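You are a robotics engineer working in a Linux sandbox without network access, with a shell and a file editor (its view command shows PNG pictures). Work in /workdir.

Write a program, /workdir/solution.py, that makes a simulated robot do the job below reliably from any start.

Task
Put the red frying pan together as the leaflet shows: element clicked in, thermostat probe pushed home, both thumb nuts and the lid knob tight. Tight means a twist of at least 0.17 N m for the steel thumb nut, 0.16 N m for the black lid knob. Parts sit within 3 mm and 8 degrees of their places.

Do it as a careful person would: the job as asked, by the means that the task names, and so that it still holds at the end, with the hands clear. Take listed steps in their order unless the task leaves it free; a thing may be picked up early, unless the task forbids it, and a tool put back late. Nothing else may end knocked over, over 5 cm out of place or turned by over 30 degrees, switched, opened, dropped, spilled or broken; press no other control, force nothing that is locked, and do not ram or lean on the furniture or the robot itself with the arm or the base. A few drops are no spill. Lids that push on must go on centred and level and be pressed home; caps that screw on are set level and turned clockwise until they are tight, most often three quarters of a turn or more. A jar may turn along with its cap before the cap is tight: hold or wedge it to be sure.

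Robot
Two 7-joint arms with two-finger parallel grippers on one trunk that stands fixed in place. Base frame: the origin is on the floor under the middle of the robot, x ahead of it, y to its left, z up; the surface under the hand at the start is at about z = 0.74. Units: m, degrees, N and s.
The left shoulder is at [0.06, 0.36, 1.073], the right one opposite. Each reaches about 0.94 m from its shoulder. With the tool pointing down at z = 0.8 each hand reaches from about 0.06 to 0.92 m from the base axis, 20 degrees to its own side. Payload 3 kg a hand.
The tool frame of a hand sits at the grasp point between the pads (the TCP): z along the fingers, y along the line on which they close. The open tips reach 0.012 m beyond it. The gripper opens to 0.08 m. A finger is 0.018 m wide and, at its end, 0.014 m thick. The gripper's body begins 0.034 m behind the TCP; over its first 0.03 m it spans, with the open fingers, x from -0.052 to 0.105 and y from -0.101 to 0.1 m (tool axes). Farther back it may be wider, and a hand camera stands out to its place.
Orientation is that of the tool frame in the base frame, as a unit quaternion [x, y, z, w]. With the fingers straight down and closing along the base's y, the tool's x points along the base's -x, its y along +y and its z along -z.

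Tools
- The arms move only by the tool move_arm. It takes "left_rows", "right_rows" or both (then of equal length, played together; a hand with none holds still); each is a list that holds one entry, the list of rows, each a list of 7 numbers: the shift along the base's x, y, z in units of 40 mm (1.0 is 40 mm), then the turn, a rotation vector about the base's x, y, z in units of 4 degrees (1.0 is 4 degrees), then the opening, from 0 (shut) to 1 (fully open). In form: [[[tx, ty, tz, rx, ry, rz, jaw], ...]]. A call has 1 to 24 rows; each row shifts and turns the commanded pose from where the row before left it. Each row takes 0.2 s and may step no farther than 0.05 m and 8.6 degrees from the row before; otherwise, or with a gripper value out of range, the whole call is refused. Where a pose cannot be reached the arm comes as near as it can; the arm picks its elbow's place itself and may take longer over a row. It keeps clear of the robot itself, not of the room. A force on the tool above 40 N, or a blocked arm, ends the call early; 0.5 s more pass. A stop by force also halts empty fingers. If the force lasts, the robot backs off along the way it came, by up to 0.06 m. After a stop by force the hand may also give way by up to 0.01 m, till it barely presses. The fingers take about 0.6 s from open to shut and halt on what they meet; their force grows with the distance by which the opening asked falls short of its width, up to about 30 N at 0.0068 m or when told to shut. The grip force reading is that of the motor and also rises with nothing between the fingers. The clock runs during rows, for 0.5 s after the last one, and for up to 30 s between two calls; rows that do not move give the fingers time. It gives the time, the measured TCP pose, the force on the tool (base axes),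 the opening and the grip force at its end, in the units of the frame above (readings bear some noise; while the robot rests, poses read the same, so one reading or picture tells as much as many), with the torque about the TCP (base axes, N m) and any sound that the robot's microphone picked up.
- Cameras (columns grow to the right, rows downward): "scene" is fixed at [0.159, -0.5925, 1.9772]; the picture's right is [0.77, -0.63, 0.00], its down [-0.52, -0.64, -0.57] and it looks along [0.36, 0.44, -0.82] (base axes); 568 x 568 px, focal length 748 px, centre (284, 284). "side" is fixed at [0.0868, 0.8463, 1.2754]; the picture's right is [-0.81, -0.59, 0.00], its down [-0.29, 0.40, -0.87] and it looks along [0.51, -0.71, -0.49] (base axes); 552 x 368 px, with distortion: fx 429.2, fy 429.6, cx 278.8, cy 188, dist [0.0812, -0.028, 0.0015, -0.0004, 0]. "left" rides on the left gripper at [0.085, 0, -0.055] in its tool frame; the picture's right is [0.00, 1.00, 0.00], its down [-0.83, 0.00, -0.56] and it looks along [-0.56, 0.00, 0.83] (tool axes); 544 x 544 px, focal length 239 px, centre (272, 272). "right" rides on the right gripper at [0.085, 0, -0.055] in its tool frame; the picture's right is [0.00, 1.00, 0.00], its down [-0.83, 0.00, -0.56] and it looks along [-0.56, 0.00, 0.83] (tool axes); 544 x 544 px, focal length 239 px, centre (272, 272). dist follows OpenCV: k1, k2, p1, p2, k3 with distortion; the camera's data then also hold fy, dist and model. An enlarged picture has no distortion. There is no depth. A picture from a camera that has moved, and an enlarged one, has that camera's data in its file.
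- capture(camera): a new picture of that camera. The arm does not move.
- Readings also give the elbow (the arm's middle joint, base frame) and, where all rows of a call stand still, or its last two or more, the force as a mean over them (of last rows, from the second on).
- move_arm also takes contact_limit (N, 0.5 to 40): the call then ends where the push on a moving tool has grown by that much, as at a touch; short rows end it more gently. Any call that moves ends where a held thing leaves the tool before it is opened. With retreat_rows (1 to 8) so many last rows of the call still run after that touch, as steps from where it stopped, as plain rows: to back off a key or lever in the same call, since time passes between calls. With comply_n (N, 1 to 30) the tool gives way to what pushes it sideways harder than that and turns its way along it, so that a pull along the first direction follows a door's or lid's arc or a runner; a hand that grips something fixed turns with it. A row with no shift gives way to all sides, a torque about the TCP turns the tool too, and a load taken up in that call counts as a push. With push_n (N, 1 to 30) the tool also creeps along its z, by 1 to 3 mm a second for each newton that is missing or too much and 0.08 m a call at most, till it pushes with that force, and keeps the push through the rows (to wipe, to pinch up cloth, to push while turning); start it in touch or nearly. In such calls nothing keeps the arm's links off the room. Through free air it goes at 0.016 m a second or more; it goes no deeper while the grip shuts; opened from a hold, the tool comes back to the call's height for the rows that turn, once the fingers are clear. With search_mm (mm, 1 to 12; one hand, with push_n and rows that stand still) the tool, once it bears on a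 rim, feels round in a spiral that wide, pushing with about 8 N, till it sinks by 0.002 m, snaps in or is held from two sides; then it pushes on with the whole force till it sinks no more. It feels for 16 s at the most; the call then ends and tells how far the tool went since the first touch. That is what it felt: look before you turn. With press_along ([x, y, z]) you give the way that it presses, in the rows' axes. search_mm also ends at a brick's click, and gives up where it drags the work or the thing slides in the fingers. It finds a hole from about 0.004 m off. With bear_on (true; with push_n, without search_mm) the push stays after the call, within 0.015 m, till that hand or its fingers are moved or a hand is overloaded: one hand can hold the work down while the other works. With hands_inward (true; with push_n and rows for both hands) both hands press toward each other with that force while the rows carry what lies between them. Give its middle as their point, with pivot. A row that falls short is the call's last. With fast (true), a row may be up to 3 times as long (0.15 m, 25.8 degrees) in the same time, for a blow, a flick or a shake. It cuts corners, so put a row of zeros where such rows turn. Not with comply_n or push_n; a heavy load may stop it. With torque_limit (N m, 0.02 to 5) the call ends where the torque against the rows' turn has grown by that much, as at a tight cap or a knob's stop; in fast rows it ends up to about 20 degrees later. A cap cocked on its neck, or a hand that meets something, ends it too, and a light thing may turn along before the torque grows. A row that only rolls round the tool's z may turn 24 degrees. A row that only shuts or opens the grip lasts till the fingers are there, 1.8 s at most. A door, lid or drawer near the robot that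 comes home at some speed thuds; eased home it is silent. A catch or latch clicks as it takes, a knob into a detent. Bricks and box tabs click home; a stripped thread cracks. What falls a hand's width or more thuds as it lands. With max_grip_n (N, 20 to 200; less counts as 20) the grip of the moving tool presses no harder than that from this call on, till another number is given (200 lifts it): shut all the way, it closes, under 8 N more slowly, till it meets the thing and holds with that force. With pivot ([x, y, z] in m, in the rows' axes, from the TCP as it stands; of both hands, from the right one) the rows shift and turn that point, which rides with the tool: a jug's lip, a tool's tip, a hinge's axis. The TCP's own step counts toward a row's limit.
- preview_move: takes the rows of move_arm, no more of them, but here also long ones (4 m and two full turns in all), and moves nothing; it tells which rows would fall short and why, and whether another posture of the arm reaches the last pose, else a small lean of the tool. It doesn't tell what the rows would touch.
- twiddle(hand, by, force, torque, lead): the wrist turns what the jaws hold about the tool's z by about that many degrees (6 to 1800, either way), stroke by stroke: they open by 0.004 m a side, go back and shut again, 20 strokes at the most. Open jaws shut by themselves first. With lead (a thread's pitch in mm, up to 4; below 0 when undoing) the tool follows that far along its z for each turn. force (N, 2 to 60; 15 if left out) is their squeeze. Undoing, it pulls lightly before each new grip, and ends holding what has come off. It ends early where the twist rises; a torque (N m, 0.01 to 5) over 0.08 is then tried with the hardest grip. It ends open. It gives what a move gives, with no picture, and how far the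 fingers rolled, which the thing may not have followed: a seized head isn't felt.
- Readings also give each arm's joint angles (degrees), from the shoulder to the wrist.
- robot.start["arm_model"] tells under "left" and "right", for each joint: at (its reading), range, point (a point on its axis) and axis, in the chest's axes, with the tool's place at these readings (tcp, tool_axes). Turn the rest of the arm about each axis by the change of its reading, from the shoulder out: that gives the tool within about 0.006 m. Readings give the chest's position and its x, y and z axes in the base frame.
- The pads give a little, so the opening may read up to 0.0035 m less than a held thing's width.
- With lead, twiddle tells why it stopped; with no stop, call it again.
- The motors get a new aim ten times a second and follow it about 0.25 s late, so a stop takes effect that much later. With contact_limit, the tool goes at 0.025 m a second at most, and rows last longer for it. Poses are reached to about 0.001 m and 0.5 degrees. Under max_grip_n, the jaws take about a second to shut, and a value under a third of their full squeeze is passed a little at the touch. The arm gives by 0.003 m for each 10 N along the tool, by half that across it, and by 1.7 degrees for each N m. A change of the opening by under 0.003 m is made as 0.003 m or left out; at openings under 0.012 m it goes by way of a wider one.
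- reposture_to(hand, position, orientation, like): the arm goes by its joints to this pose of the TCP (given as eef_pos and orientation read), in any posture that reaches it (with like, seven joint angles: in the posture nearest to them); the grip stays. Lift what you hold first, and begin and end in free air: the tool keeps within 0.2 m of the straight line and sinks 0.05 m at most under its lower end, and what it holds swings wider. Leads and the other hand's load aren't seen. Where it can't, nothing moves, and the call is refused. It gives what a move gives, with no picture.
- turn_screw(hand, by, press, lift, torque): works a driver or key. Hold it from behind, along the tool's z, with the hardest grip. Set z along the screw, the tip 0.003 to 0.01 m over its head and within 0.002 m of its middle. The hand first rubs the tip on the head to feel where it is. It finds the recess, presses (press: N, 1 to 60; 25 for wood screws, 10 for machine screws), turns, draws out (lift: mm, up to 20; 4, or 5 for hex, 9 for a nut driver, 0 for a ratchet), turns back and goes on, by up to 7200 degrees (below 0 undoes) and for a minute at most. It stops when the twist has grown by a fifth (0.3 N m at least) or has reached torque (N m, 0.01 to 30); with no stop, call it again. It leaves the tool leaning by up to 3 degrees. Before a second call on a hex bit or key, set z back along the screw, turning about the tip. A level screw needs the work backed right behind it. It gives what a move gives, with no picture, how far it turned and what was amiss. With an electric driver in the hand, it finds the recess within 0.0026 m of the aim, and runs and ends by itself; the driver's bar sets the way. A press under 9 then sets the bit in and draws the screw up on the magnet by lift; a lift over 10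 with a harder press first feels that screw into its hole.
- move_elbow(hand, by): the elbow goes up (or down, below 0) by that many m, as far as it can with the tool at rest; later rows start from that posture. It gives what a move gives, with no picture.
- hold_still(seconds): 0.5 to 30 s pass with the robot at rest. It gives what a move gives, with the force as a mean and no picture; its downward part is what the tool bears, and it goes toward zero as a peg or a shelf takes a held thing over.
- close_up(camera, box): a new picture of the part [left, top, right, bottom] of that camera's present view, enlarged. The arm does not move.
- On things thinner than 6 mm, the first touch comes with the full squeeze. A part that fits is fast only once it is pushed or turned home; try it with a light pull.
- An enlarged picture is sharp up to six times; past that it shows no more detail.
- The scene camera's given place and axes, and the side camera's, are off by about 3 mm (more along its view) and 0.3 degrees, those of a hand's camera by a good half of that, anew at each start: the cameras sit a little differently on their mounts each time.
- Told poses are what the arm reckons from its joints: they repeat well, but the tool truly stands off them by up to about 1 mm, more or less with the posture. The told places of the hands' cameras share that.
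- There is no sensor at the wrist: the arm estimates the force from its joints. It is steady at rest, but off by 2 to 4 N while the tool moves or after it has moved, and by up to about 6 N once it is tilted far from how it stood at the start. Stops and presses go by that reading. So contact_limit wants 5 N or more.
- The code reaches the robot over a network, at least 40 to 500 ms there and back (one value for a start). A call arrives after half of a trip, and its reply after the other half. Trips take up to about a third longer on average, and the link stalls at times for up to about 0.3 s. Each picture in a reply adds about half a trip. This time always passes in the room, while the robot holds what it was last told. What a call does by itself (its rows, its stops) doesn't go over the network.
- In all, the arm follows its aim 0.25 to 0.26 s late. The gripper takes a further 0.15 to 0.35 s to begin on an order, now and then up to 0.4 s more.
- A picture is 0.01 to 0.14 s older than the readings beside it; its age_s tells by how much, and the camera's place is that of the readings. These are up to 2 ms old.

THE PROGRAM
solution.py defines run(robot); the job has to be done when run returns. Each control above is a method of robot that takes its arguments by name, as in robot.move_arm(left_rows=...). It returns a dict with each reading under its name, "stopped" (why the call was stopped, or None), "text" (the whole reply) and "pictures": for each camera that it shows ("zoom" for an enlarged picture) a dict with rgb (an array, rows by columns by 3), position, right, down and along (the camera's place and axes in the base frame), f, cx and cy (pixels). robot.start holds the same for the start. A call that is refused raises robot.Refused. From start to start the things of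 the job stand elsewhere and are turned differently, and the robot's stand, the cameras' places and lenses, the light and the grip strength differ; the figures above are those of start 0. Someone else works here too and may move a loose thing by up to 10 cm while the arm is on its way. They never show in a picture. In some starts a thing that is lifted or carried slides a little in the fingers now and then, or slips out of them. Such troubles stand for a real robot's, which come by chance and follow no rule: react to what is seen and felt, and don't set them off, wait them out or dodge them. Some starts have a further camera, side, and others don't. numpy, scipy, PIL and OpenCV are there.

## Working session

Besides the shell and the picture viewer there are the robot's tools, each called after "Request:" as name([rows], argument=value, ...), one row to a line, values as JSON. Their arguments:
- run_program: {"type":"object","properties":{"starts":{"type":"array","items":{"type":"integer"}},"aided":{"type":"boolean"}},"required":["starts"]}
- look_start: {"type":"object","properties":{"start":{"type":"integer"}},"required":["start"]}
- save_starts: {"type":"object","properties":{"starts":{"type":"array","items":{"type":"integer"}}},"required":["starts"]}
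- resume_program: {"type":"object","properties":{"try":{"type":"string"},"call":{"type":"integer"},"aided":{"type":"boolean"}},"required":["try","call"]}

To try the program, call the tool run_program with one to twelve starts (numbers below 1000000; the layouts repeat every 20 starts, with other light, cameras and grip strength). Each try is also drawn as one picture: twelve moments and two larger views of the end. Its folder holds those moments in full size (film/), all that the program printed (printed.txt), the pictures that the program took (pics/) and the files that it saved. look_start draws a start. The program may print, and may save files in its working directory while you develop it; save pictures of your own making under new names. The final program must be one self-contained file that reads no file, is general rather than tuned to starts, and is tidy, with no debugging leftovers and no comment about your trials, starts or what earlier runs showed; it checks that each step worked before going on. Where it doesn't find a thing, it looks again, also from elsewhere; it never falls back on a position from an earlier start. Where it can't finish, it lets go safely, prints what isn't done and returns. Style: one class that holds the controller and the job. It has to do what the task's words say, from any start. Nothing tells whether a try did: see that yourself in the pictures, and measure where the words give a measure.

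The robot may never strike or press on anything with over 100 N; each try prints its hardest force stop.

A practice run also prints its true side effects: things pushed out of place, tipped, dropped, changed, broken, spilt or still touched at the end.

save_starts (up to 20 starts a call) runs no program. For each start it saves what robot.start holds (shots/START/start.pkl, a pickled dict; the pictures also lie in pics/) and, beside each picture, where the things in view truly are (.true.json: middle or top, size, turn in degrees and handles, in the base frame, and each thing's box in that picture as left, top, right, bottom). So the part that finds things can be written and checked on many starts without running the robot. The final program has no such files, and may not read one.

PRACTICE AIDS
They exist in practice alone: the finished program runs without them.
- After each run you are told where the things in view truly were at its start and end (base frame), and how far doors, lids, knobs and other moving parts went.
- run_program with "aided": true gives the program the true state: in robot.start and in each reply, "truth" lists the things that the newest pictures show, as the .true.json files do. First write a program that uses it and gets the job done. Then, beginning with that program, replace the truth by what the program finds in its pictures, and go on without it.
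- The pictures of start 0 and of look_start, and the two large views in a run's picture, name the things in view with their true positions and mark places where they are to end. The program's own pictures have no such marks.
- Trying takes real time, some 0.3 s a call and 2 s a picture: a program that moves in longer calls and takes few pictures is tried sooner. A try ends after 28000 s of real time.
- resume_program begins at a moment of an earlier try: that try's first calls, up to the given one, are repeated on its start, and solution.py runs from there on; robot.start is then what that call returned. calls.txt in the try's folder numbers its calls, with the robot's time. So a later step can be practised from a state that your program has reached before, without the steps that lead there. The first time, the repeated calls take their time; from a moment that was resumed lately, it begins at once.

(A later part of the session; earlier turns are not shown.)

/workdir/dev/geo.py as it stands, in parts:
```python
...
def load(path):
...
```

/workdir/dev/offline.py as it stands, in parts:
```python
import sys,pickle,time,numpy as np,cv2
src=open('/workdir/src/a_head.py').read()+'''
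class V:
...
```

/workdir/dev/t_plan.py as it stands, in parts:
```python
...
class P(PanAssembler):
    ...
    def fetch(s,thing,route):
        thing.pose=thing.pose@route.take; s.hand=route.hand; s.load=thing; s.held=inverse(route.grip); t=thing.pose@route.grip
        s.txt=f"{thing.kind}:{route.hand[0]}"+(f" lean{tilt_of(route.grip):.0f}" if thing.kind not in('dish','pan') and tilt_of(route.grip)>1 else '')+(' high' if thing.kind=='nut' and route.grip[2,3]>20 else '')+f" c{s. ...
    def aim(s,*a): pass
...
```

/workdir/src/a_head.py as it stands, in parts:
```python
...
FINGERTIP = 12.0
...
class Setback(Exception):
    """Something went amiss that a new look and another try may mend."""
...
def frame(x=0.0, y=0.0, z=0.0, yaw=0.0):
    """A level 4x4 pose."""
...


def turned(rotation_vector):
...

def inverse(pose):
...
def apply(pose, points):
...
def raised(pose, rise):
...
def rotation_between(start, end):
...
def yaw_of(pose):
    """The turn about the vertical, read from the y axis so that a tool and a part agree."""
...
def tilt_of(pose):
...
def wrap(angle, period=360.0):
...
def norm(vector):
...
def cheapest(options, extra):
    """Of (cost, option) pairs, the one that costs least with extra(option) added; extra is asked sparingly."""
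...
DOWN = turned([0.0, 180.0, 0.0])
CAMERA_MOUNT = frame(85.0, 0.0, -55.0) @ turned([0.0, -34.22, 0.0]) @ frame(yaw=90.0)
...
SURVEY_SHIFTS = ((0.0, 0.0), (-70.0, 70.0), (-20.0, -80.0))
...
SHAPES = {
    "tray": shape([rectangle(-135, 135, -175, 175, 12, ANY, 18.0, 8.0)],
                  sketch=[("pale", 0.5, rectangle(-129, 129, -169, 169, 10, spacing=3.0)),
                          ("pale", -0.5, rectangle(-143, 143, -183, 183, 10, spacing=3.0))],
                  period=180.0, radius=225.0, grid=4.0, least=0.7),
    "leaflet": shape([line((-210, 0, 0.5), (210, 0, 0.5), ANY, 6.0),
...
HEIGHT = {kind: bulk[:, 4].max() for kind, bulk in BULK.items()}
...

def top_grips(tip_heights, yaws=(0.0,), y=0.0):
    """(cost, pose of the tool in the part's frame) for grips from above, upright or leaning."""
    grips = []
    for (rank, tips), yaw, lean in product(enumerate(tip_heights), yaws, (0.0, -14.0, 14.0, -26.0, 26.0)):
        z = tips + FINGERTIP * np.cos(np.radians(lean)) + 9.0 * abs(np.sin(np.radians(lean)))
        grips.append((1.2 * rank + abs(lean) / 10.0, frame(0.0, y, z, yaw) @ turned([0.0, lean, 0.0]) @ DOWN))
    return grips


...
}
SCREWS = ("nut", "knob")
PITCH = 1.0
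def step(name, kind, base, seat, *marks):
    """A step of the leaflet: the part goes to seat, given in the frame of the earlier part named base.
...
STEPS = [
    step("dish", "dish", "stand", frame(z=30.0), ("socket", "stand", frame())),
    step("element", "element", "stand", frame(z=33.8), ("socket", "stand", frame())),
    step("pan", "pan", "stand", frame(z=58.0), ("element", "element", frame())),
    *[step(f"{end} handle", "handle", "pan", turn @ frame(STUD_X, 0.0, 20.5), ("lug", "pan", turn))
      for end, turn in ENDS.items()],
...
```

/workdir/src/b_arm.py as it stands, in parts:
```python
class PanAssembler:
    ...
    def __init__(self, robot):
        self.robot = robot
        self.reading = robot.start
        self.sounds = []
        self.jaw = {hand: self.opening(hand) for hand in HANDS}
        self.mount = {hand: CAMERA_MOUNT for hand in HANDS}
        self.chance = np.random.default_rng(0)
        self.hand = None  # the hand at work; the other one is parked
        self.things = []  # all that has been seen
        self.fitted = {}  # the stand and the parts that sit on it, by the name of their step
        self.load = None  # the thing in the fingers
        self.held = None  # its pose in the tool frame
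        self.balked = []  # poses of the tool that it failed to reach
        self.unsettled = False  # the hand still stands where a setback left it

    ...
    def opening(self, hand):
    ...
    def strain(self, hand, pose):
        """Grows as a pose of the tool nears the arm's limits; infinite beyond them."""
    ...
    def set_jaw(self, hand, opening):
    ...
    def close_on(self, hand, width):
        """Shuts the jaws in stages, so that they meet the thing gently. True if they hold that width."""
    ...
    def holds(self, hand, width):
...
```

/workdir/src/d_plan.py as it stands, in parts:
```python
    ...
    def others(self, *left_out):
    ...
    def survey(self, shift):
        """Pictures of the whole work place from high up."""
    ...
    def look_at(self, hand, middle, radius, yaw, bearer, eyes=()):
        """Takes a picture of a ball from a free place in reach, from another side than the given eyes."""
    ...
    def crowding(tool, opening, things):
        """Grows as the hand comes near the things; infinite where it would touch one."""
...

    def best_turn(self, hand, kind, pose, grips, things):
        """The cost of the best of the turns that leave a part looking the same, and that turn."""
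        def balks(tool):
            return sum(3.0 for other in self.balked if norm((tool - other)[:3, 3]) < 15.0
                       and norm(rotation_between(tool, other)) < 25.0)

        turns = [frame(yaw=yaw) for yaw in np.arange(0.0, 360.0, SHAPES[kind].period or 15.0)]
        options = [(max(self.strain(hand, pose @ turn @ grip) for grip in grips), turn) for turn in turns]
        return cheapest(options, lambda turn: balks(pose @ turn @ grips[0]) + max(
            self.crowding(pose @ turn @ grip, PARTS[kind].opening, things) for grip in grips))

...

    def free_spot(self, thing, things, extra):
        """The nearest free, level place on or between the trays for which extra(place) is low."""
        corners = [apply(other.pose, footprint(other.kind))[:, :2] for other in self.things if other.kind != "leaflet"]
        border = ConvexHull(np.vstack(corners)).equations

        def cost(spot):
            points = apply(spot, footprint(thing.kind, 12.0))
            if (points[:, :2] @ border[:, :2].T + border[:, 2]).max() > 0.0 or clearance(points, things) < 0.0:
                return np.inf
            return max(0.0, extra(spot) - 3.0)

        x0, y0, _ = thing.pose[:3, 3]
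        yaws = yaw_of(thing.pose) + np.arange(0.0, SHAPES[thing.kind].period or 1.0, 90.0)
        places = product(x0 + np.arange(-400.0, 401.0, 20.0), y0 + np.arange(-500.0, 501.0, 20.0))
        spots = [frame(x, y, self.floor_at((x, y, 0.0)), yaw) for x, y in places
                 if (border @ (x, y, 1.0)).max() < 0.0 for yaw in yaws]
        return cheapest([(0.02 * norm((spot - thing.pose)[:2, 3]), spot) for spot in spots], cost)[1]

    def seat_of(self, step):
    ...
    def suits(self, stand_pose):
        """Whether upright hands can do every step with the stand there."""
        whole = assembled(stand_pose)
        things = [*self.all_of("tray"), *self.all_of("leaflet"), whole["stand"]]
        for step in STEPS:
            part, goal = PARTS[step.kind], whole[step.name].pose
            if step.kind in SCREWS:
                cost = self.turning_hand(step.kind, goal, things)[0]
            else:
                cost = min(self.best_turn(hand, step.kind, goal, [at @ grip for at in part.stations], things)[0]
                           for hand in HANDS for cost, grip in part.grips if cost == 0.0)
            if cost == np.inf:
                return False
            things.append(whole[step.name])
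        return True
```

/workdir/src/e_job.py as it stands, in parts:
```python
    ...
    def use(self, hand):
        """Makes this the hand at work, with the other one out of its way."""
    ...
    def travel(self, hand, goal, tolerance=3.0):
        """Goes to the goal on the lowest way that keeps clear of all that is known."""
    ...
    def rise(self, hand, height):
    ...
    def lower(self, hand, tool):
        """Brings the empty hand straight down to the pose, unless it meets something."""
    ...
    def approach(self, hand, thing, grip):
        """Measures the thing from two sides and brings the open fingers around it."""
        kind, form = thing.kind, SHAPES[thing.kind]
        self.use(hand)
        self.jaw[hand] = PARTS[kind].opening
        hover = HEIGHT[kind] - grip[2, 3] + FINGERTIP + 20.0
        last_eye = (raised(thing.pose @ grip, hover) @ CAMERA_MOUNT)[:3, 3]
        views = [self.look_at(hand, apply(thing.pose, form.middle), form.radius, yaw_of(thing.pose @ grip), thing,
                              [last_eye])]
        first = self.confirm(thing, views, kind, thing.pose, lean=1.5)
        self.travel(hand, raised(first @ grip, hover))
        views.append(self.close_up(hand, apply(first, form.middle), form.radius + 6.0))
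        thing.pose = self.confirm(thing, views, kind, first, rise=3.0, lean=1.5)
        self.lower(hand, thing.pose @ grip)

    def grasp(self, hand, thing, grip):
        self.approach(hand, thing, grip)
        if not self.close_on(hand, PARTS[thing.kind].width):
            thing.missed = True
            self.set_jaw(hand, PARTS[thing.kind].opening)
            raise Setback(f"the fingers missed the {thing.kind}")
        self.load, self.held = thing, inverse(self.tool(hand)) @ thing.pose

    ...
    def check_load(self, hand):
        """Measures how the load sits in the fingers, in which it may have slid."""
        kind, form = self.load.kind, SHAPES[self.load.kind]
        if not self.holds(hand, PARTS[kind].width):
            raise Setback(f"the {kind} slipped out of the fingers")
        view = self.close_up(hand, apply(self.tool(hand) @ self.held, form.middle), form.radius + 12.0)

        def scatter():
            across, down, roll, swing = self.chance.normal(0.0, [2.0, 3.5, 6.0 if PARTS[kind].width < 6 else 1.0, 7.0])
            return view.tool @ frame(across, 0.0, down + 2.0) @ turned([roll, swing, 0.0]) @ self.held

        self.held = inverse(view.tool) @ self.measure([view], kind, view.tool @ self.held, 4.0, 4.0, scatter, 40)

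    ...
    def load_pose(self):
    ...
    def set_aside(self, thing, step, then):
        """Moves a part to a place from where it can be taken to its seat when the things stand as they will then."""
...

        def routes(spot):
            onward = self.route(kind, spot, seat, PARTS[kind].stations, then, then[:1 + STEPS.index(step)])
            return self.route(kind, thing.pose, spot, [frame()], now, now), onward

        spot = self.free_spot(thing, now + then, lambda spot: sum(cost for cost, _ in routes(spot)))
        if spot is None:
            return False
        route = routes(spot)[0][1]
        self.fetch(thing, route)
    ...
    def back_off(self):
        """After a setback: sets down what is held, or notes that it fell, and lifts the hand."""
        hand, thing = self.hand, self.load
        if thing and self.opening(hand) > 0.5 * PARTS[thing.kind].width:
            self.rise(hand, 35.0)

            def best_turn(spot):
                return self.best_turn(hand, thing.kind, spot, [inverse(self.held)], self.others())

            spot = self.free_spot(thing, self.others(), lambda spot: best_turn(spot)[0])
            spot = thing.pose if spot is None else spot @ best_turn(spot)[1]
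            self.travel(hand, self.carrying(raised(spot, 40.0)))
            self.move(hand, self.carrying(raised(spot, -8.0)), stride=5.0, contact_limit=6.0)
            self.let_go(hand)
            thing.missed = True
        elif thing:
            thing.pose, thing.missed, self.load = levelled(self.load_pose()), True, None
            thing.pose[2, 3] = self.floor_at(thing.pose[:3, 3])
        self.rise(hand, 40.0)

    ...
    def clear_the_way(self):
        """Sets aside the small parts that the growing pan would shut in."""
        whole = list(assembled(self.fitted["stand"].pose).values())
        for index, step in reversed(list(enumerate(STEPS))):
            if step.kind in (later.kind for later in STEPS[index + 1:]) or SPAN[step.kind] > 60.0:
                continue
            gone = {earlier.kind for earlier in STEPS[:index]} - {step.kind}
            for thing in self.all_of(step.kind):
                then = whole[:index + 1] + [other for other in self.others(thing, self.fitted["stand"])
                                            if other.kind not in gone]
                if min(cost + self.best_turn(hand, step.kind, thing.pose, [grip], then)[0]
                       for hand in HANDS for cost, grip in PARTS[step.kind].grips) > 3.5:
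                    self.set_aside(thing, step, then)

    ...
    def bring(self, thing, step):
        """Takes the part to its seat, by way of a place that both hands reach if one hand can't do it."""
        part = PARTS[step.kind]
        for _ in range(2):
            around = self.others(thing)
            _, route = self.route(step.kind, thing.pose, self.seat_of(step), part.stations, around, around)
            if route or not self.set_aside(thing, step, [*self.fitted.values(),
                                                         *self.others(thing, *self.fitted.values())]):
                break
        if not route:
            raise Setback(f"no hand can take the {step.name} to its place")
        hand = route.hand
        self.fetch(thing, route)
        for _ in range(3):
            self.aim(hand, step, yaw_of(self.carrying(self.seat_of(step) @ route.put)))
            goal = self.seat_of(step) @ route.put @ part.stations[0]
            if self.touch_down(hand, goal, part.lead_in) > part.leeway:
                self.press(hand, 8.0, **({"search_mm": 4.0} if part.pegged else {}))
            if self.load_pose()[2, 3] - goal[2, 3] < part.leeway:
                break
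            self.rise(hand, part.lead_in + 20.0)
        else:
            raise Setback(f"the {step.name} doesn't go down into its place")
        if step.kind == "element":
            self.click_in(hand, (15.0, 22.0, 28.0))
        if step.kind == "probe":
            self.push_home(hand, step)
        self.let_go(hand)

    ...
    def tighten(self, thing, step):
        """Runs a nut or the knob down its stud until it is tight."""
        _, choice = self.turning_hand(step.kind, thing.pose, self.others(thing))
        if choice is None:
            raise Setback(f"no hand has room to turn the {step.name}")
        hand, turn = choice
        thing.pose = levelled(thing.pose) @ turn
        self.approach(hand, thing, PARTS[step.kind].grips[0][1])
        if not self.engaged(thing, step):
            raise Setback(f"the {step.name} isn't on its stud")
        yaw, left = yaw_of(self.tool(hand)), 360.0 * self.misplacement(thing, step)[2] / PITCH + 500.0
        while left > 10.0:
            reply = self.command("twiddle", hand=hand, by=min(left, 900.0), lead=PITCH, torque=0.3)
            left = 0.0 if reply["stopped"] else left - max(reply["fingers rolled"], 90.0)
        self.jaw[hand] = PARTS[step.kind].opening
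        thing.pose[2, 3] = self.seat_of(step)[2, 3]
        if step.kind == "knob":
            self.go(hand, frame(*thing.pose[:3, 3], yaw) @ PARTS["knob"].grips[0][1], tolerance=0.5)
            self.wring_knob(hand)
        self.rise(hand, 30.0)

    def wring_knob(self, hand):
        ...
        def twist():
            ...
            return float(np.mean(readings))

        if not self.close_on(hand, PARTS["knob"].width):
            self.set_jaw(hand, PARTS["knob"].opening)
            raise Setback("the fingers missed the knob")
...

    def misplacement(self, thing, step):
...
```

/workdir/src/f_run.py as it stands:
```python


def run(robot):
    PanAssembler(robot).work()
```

```bash
cd /workdir; python3 - <<'E'
import re
p='src/a_head.py'; s=open(p).read()
a=s.index('def top_grips('); b=s.index('SCREWS = ')
s=s[:a]+'''def grip(pose, width, opening, cost=0.0):
    """pose is the tool's in the part's frame, width what the jaws read on the part, opening what they open to."""
    return SimpleNamespace(pose=pose, width=width, opening=opening, cost=cost)


def top_grips(width, opening, tips, yaws=(0.0,), y=0.0, cost=0.0):
    """Grips from above, upright or leaning, with the fingertips at the height tips."""
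    grips = []
    for yaw, lean in product(yaws, (0.0, -14.0, 14.0, -26.0, 26.0)):
        z = tips + FINGERTIP * np.cos(np.radians(lean)) + 9.0 * abs(np.sin(np.radians(lean)))
        pose = frame(0.0, y, z, yaw) @ turned([0.0, lean, 0.0]) @ DOWN
        grips.append(grip(pose, width, opening, cost + abs(lean) / 10.0))
    return grips


def part(count, grips, lead_in, stations=(np.eye(4),), leeway=2.5, pegged=False):
    """count says how many there are.

    stations are the poses, from its seat, at which the hand holds it; it is let down to the first
    of them, may touch from lead_in above that on, and has to come within leeway. A pegged part
    has to find a pin or a hole.
    """
    return SimpleNamespace(count=count, grips=grips, lead_in=lead_in, stations=stations, leeway=leeway, pegged=pegged)


PARTS = {
    "pan": part(1, [grip(frame(yaw=-40 * way) @ frame(0, -83.2, 32) @ turned([6, 0, 0]) @ frame(yaw=90 - 90 * way) @ DOWN,
                         3.2, 14) for way in (1, -1)], 8),
    "lid": part(1, top_grips(27.5, 42, 26.0), 6),
    "dish": part(1, [grip(frame(0, 64.8, 19) @ turned([-15, 0, 0]) @ frame(yaw=yaw) @ DOWN, 3.2, 14) for yaw in (0, 180)],
                 30, [frame(z=13.0) @ turned([9, 0, 0])]),
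    "element": part(1, top_grips(19.5, 36, 11.5), 10, leeway=7.5, pegged=True),
    "handle": part(2, top_grips(39.7, 54, 11.0, (0, 180)) + top_grips(31.7, 44, 14.5, (90, -90), cost=1.5), 30,
                   pegged=True),
    "knob": part(1, top_grips(38.0, 54, 13.0), 8, [frame(z=3.2)], 3.0, pegged=True),
    "probe": part(1, top_grips(43.7, 58, 9.5, (90, -90), -5.0), 2, [frame(y=-29.0), frame()]),
    "nut": part(2, top_grips(23.7, 36, 3.0) + top_grips(23.7, 36, 9.3, cost=1.2), 6, [frame(z=6.0)], pegged=True),
}
'''+s[b:]
open(p,'w').write(s)

p='src/b_arm.py'; s=open(p).read()
s=s.replace('''        self.held = None  # its pose in the tool frame
''','''        self.grip = None  # the grip by which it was taken
        self.held = None  # its pose in the tool frame
''')
open(p,'w').write(s)

p='src/d_plan.py'; s=open(p).read()
a=s.index('    def best_turn('); b=s.index('    def free_spot(')
s=s[:a]+'''    def best_turn(self, hand, kind, pose, grip, things, stations=(np.eye(4),)):
        """Of the turns that leave a part looking the same, the cost of the best to hold it at, and that turn."""
        def tools(turn):
            return [pose @ turn @ station @ grip.pose for station in stations]

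        def hindrance(turn):
            first = tools(turn)[0]
            balks = sum(norm((first - other)[:3, 3]) < 15.0 and norm(rotation_between(first, other)) < 25.0
                        for other in self.balked)
            return 3.0 * balks + max(self.crowding(tool, grip.opening, things) for tool in tools(turn))

        turns = [frame(yaw=yaw) for yaw in np.arange(0.0, 360.0, SHAPES[kind].period or 15.0)]
        return cheapest([(max(self.strain(hand, tool) for tool in tools(turn)), turn) for turn in turns], hindrance)

    def route(self, kind, start, goal, things, stations=(np.eye(4),)):
        """The cost and choice of hand and grip to take a part from start and hold it at the stations about goal."""
        def complete(route):
            taking, route.take = self.best_turn(route.hand, kind, start, route.grip, things)
            if route.take is None:
                return np.inf
            putting, route.put = self.best_turn(route.hand, kind, goal, route.grip, things, stations)
            return taking + putting

        return cheapest([(grip.cost, SimpleNamespace(hand=hand, grip=grip))
                         for hand in HANDS for grip in PARTS[kind].grips], complete)

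    def turning_hand(self, kind, pose, things):
        """The cost and choice of hand and turn to screw a part down, with room to spin all the way round."""
        grip = PARTS[kind].grips[0]
        if any(self.crowding(pose @ frame(yaw=yaw) @ grip.pose, grip.opening + 4, things) == np.inf
               for yaw in range(0, 360, 30)):
            return np.inf, None
        choices = [(*self.best_turn(hand, kind, pose, grip, things), hand) for hand in HANDS]
        cost, turn, hand = min(choices, key=lambda choice: choice[0] - 0.5 * (choice[2] == self.hand))
        return cost, None if turn is None else (hand, turn)

'''+s[b:]
s=s.replace('''                cost = min(self.best_turn(hand, step.kind, goal, [at @ grip for at in part.stations], things)[0]
                           for hand in HANDS for cost, grip in part.grips if cost == 0.0)''','''                cost = min(self.best_turn(hand, step.kind, goal, grip, things, part.stations)[0]
                           for hand in HANDS for grip in part.grips if grip.cost == 0.0)''')
open(p,'w').write(s)

p='src/e_job.py'; s=open(p).read()
s=s.replace('''        self.jaw[hand] = PARTS[kind].opening
        hover = HEIGHT[kind] - grip[2, 3] + FINGERTIP + 20.0
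        last_eye = (raised(thing.pose @ grip, hover) @ CAMERA_MOUNT)[:3, 3]
        views = [self.look_at(hand, apply(thing.pose, form.middle), form.radius, yaw_of(thing.pose @ grip), thing,
                              [last_eye])]''','''        self.grip, self.jaw[hand] = grip, grip.opening
        hover, tool = HEIGHT[kind] - grip.pose[2, 3] + FINGERTIP + 20.0, thing.pose @ grip.pose
        last_eye = (raised(tool, hover) @ CAMERA_MOUNT)[:3, 3]
        views = [self.look_at(hand, apply(thing.pose, form.middle), form.radius, yaw_of(tool), thing, [last_eye])]''')
s=s.replace('self.travel(hand, raised(first @ grip, hover))','self.travel(hand, raised(first @ grip.pose, hover))')
s=s.replace('self.lower(hand, thing.pose @ grip)','self.lower(hand, thing.pose @ grip.pose)')
s=s.replace('self.close_on(hand, PARTS[thing.kind].width)','self.close_on(hand, grip.width)')
s=s.replace('''            self.set_jaw(hand, PARTS[thing.kind].opening)
            raise Setback(f"the fingers missed the {thing.kind}")''','''            self.set_jaw(hand, grip.opening)
            raise Setback(f"the fingers missed the {thing.kind}")''')
s=s.replace('self.holds(hand, PARTS[kind].width)','self.holds(hand, self.grip.width)').replace('PARTS[kind].width < 6','self.grip.width < 6')
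s=s.replace('self.set_jaw(hand, PARTS[thing.kind].opening)','self.set_jaw(hand, self.grip.opening)')
s=s.replace('''            onward = self.route(kind, spot, seat, PARTS[kind].stations, then, then[:1 + STEPS.index(step)])
            return self.route(kind, thing.pose, spot, [frame()], now, now), onward

        spot = self.free_spot(thing, now + then, lambda spot: sum(cost for cost, _ in routes(spot)))
        if spot is None:
            return False
        route = routes(spot)[0][1]''','''            onward = self.route(kind, spot, seat, then, PARTS[kind].stations)[0]
            return onward if onward == np.inf else onward + self.route(kind, thing.pose, spot, now)[0]

        spot = self.free_spot(thing, now + then, effort)
        if spot is None:
            return False
        _, route = self.route(kind, thing.pose, spot, now)''').replace('def routes(spot):','def effort(spot):')
s=s.replace('0.5 * PARTS[thing.kind].width','0.5 * self.grip.width')
s=s.replace('self.best_turn(hand, thing.kind, spot, [inverse(self.held)], self.others())','self.best_turn(hand, thing.kind, spot, held, self.others())')
s=s.replace('''            self.rise(hand, 35.0)

            def best_turn''','''            self.rise(hand, 35.0)
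            held = grip(inverse(self.held), self.grip.width, self.grip.opening)

            def best_turn''')
s=s.replace('''                if min(cost + self.best_turn(hand, step.kind, thing.pose, [grip], then)[0]
                       for hand in HANDS for cost, grip in PARTS[step.kind].grips) > 3.5:''','''                if min(grip.cost + self.best_turn(hand, step.kind, thing.pose, grip, then)[0]
                       for hand in HANDS for grip in PARTS[step.kind].grips) > 3.5:''')
s=s.replace('''            around = self.others(thing)
            _, route = self.route(step.kind, thing.pose, self.seat_of(step), part.stations, around, around)
            if route or not self.set_aside(thing, step, [*self.fitted.values(),
                                                         *self.others(thing, *self.fitted.values())]):''','''            _, route = self.route(step.kind, thing.pose, self.seat_of(step), self.others(thing), part.stations)
            if route or not self.set_aside(thing, step, self.others(thing)):''')
s=s.replace('self.approach(hand, thing, PARTS[step.kind].grips[0][1])','self.approach(hand, thing, PARTS[step.kind].grips[0])')
s=s.replace('self.jaw[hand] = PARTS[step.kind].opening','self.jaw[hand] = self.grip.opening')
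s=s.replace('PARTS["knob"].grips[0][1]','self.grip.pose').replace('PARTS["knob"].width','self.grip.width').replace('PARTS["knob"].opening','self.grip.opening')
s=s.replace('''            around = self.others(thing)
            return self.route(step.kind, thing.pose, self.seat_of(step), PARTS[step.kind].stations, around, around)[0]''','''            return self.route(step.kind, thing.pose, self.seat_of(step), self.others(thing), PARTS[step.kind].stations)[0]''')
open(p,'w').write(s)

p='dev/t_plan.py'; s=open(p).read()
s=s.replace("inverse(route.grip); t=thing.pose@route.grip","inverse(route.grip.pose); t=thing.pose@route.grip.pose").replace("tilt_of(route.grip)","tilt_of(route.grip.pose)").replace("route.grip[2,3]","route.grip.pose[2,3]").replace("PARTS[thing.kind].opening","route.grip.opening")
open(p,'w').write(s)
E
grep -n "PARTS\[" src/e_job.py | head -30; cd dev; python3 t_plan.py "[6,5]"
```

```text
103:            onward = self.route(kind, spot, seat, then, PARTS[kind].stations)[0]
214:                       for hand in HANDS for grip in PARTS[step.kind].grips) > 3.5:
230:        part = PARTS[step.kind]
284:        self.approach(hand, thing, PARTS[step.kind].grips[0])
320:        part, (x, y, z) = PARTS[step.kind], self.misplacement(thing, step)
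348:            return self.route(step.kind, thing.pose, self.seat_of(step), self.others(thing), PARTS[step.kind].stations)[0]
L 6
  suits True handle:r lean14 c0.5 ASIDE[566.7  73.2] | dish:l c0.0 | element:l c0.3 | pan:l c0.0 | handle:l c0.0 | handle:r c0.9 | nut:l c0.0 | turn l | nut:r c0.0 | turn r | lid:l c0.0 | knob:l c0.0 | turn l | probe:l c0.0 | 6
L 5
  suits True nut:r lean26 high c1.9 ASIDE[ 550. -119.] | nut:r lean14 c1.0 ASIDE[359. -47.] | dish:l c0.4 | element:l c0.3 | pan:l c0.0 | handle:r c0.0 | handle:l c0.7 | nut:l c0.0 | turn l | nut:r c0.4 | turn r | lid:r c0.0 | knob:l c0.5 | turn l | probe:l c0.3 | 43
```

```bash
cd /workdir; sed -i 's/^def grip(pose/def new_grip(pose/; s/grips.append(grip(/grips.append(new_grip(/; s/part(1, \[grip(/part(1, [new_grip(/' src/a_head.py; sed -i 's/held = grip(inverse/held = new_grip(inverse/' src/e_job.py
cat > dev/log.py <<'E'

import pickle, time, traceback
np.set_printoptions(precision=1,suppress=True,linewidth=200)
NAMES={'stand':'stand','dish':'reflector','element':'element','pan':'red pan','handle':'handle','nut':'nut','lid':'glass','knob':'knob','probe':'probe','tray':'tray','leaflet':'leaflet'}
OFF={'stand':(0,37.5),'handle':(-19,0),'probe':(0,-11.5),'leaflet':(0,-96.5)}
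def true_pose(kind,t):
    z=t['foot_top_z'][0]*1000+(2 if kind=='handle' else 0)
    return frame(t['centre'][0]*1000,t['centre'][1]*1000,z,t['yaw'])@frame(*OFF.get(kind,(0,0)))
def show(p): return f"{p[:3,3]} y{yaw_of(p):.1f} t{tilt_of(p):.1f}"
class Counted:
    def __init__(s,r): s.r=r; s.n=0; s.start=r.start; s.Refused=r.Refused; s.truth=r.start.get('truth') or []; s.t=0; s.first=s.truth
    def __getattr__(s,name):
        def call(**a):
            s.n+=1; rep=getattr(s.r,name)(**a)
            if rep.get('truth'): s.truth=rep['truth']
            s.t=rep.get('time_s',s.t); return rep
        return call
class PanAssembler(PanAssembler):
    def __init__(s,robot):
        s.out=open('log.txt','w'); s.records=[]; s.sup=[]; s.t0=time.time()
        super().__init__(Counted(robot))
    def log(s,*a): print(f"{s.robot.n:4d} {s.robot.t:5.0f}",*a,file=s.out,flush=True)
    def err(s,kind,pose):
        T=[(true_pose(kind,t),t) for t in s.robot.truth if kind in NAMES and NAMES[kind] in t['name']]
        if not T: return ''
        p,t=min(T,key=lambda e:norm((e[0]-pose)[:3,3]))
        return f"err {(pose-p)[:3,3]} y{wrap(yaw_of(pose)-yaw_of(p),SHAPES[kind].period or 1e-6):.1f} truetilt {t['tilt']}"
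    def command(s,name,**a):
        try: r=super().command(name,**a)
        except Setback as e: s.log('  REFUSED',e); raise
        h=a.get('hand') or ('left' if 'left_rows' in a else 'right')
        if r['stopped'] or r.get('heard') or name!='move_arm' or 'push_n' in a:
            s.log('   >',name,h[0],{k:(np.round(v,2).tolist() if k=='press_along' else v) for k,v in a.items() if 'rows' not in k and k!='hand'},show(s.tool(h)),'F',np.round(r[h+'_ft_force'],1).tolist(),'T',np.round(r[h+'_wrist_torque'],2).tolist(),'w',round(s.opening(h),1),'STOP:'+str(r['stopped'])[13:90] if r['stopped'] else '',
              {k:v for k,v in r.items() if not k.startswith(('left_','right_','chest','stopped in')) and k not in('text','pictures','stopped','time_s','truth') and 'joints allow' not in k} or '')
        return r
    def make_view(s,hand,picture):
        v=super().make_view(hand,picture); v.n=s.robot.n; v.truth=s.robot.truth; return v
    def keep(s,what,views,**d):
        s.records.append(dict(what=what,n=s.robot.n,views=[{k:x for k,x in vars(v).items() if k not in('rgb','tone')} for v in views],**d))
        pickle.dump(s.records,open('records.pkl','wb'))
    def fit(s,*a,**k):
        p,sup=super().fit(*a,**k); s.sup.append(sup); return p,sup
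    def measure(s,views,name,pose,*a,**k):
        s.sup=[]; p=None
        try: p=super().measure(views,name,pose,*a,**k); return p
        finally:
            s.keep('measure',views,name=name,pose=pose,a=[x for x in a if not callable(x)],k=k,result=p,held=s.held,load=s.load and s.load.kind)
            s.log('  M',name,[v.n for v in views],f"sup {max(s.sup[1::2]):.2f}/{len(s.sup)//2}",'FAILED' if p is None else f"{show(p)} d{(p-pose)[:3,3]} {s.err(name,p)}")
    def find(s,views,kind,count,known,floor=None,around=None):
        ps=super().find(views,kind,count,known,floor,around)
        s.keep('find',views,kind=kind,count=count,known=[dict(vars(t)) for t in known],floor=floor,around=around,result=ps,first=s.robot.first)
        keep=s.robot.truth; s.robot.truth=[t for v in views for t in v.truth]
        s.log('  find',kind,count,[show(p)+' '+s.err(kind,p) for p in ps]); s.robot.truth=keep; return ps
    def calibrate(s,hand):
        ok=super().calibrate(hand); d=inverse(CAMERA_MOUNT)@s.mount[hand]; s.log('calibrate',hand,ok,d[:3,3],rotation_between(np.eye(4),d)*10); return ok
    def fetch(s,thing,route):
        s.log(' fetch',thing.kind,route.hand,'grip',show(route.grip.pose),'w',route.grip.width); super().fetch(thing,route)
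    def check_load(s,hand):
        super().check_load(hand); d=s.grip.pose@s.held; s.log('  held off',d[:3,3],rotation_between(np.eye(4),d),'w',round(s.opening(hand),1))
    def touch_down(s,hand,goal,lead):
        r=super().touch_down(hand,goal,lead); s.log('  touch_down',round(r,1),'xy',(s.load_pose()-goal)[:2,3]); return r
    def let_go(s,hand):
        s.log('  let_go',show(s.load_pose())); super().let_go(hand)
    def set_aside(s,thing,*a):
        s.log('set_aside',thing.kind,show(thing.pose)); r=super().set_aside(thing,*a); s.log(' aside',r,show(thing.pose)); return r
    def drag_stand(s,shift): s.log('drag',shift); super().drag_stand(shift)
    def back_off(s): s.log('BACK_OFF'); super().back_off()
    def locate(s,thing): s.log('LOCATE',thing.kind,show(thing.pose)); return super().locate(thing)
    def inspect(s,thing,step):
        r=super().inspect(thing,step); s.log(' inspect',step.name,r,s.misplacement(thing,step),'tilt',round(tilt_of(thing.pose),1)); return r
    def persist(s,action,*a,**k):
        def logged(*a):
            s.log('==',action.__name__,a[1].name if len(a)>1 else '',f'real {time.time()-s.t0:.0f}')
            try: return action(*a)
            except Setback as e: s.log('SETBACK',e); raise
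        return super().persist(logged,*a,**k)
    def work(s):
        try: super().work()
        except Exception: s.log(traceback.format_exc()); raise
        s.log('END',f'real {time.time()-s.t0:.0f}')
E
cat > dev/only_survey.py <<'E'
class PanAssembler(PanAssembler):
    def work(s):
        for hand in reversed(HANDS):
            s.use(hand); s.calibrate(hand)
        views=s.survey(SURVEY_SHIFTS[0]); s.keep('survey',views,first=s.robot.first); s.log('END',f'real {time.time()-s.t0:.0f}')
E
cat > b.sh <<'E'
#!/bin/sh
cd /workdir; python3 dev/build.py src/a_head.py src/b_arm.py src/c_vision.py src/d_plan.py src/e_job.py "$@" src/f_run.py; python3 -c "import ast;ast.parse(open('/workdir/solution.py').read())"
E
chmod +x b.sh; ./b.sh dev/log.py dev/only_survey.py
```

```text
(no output)
```

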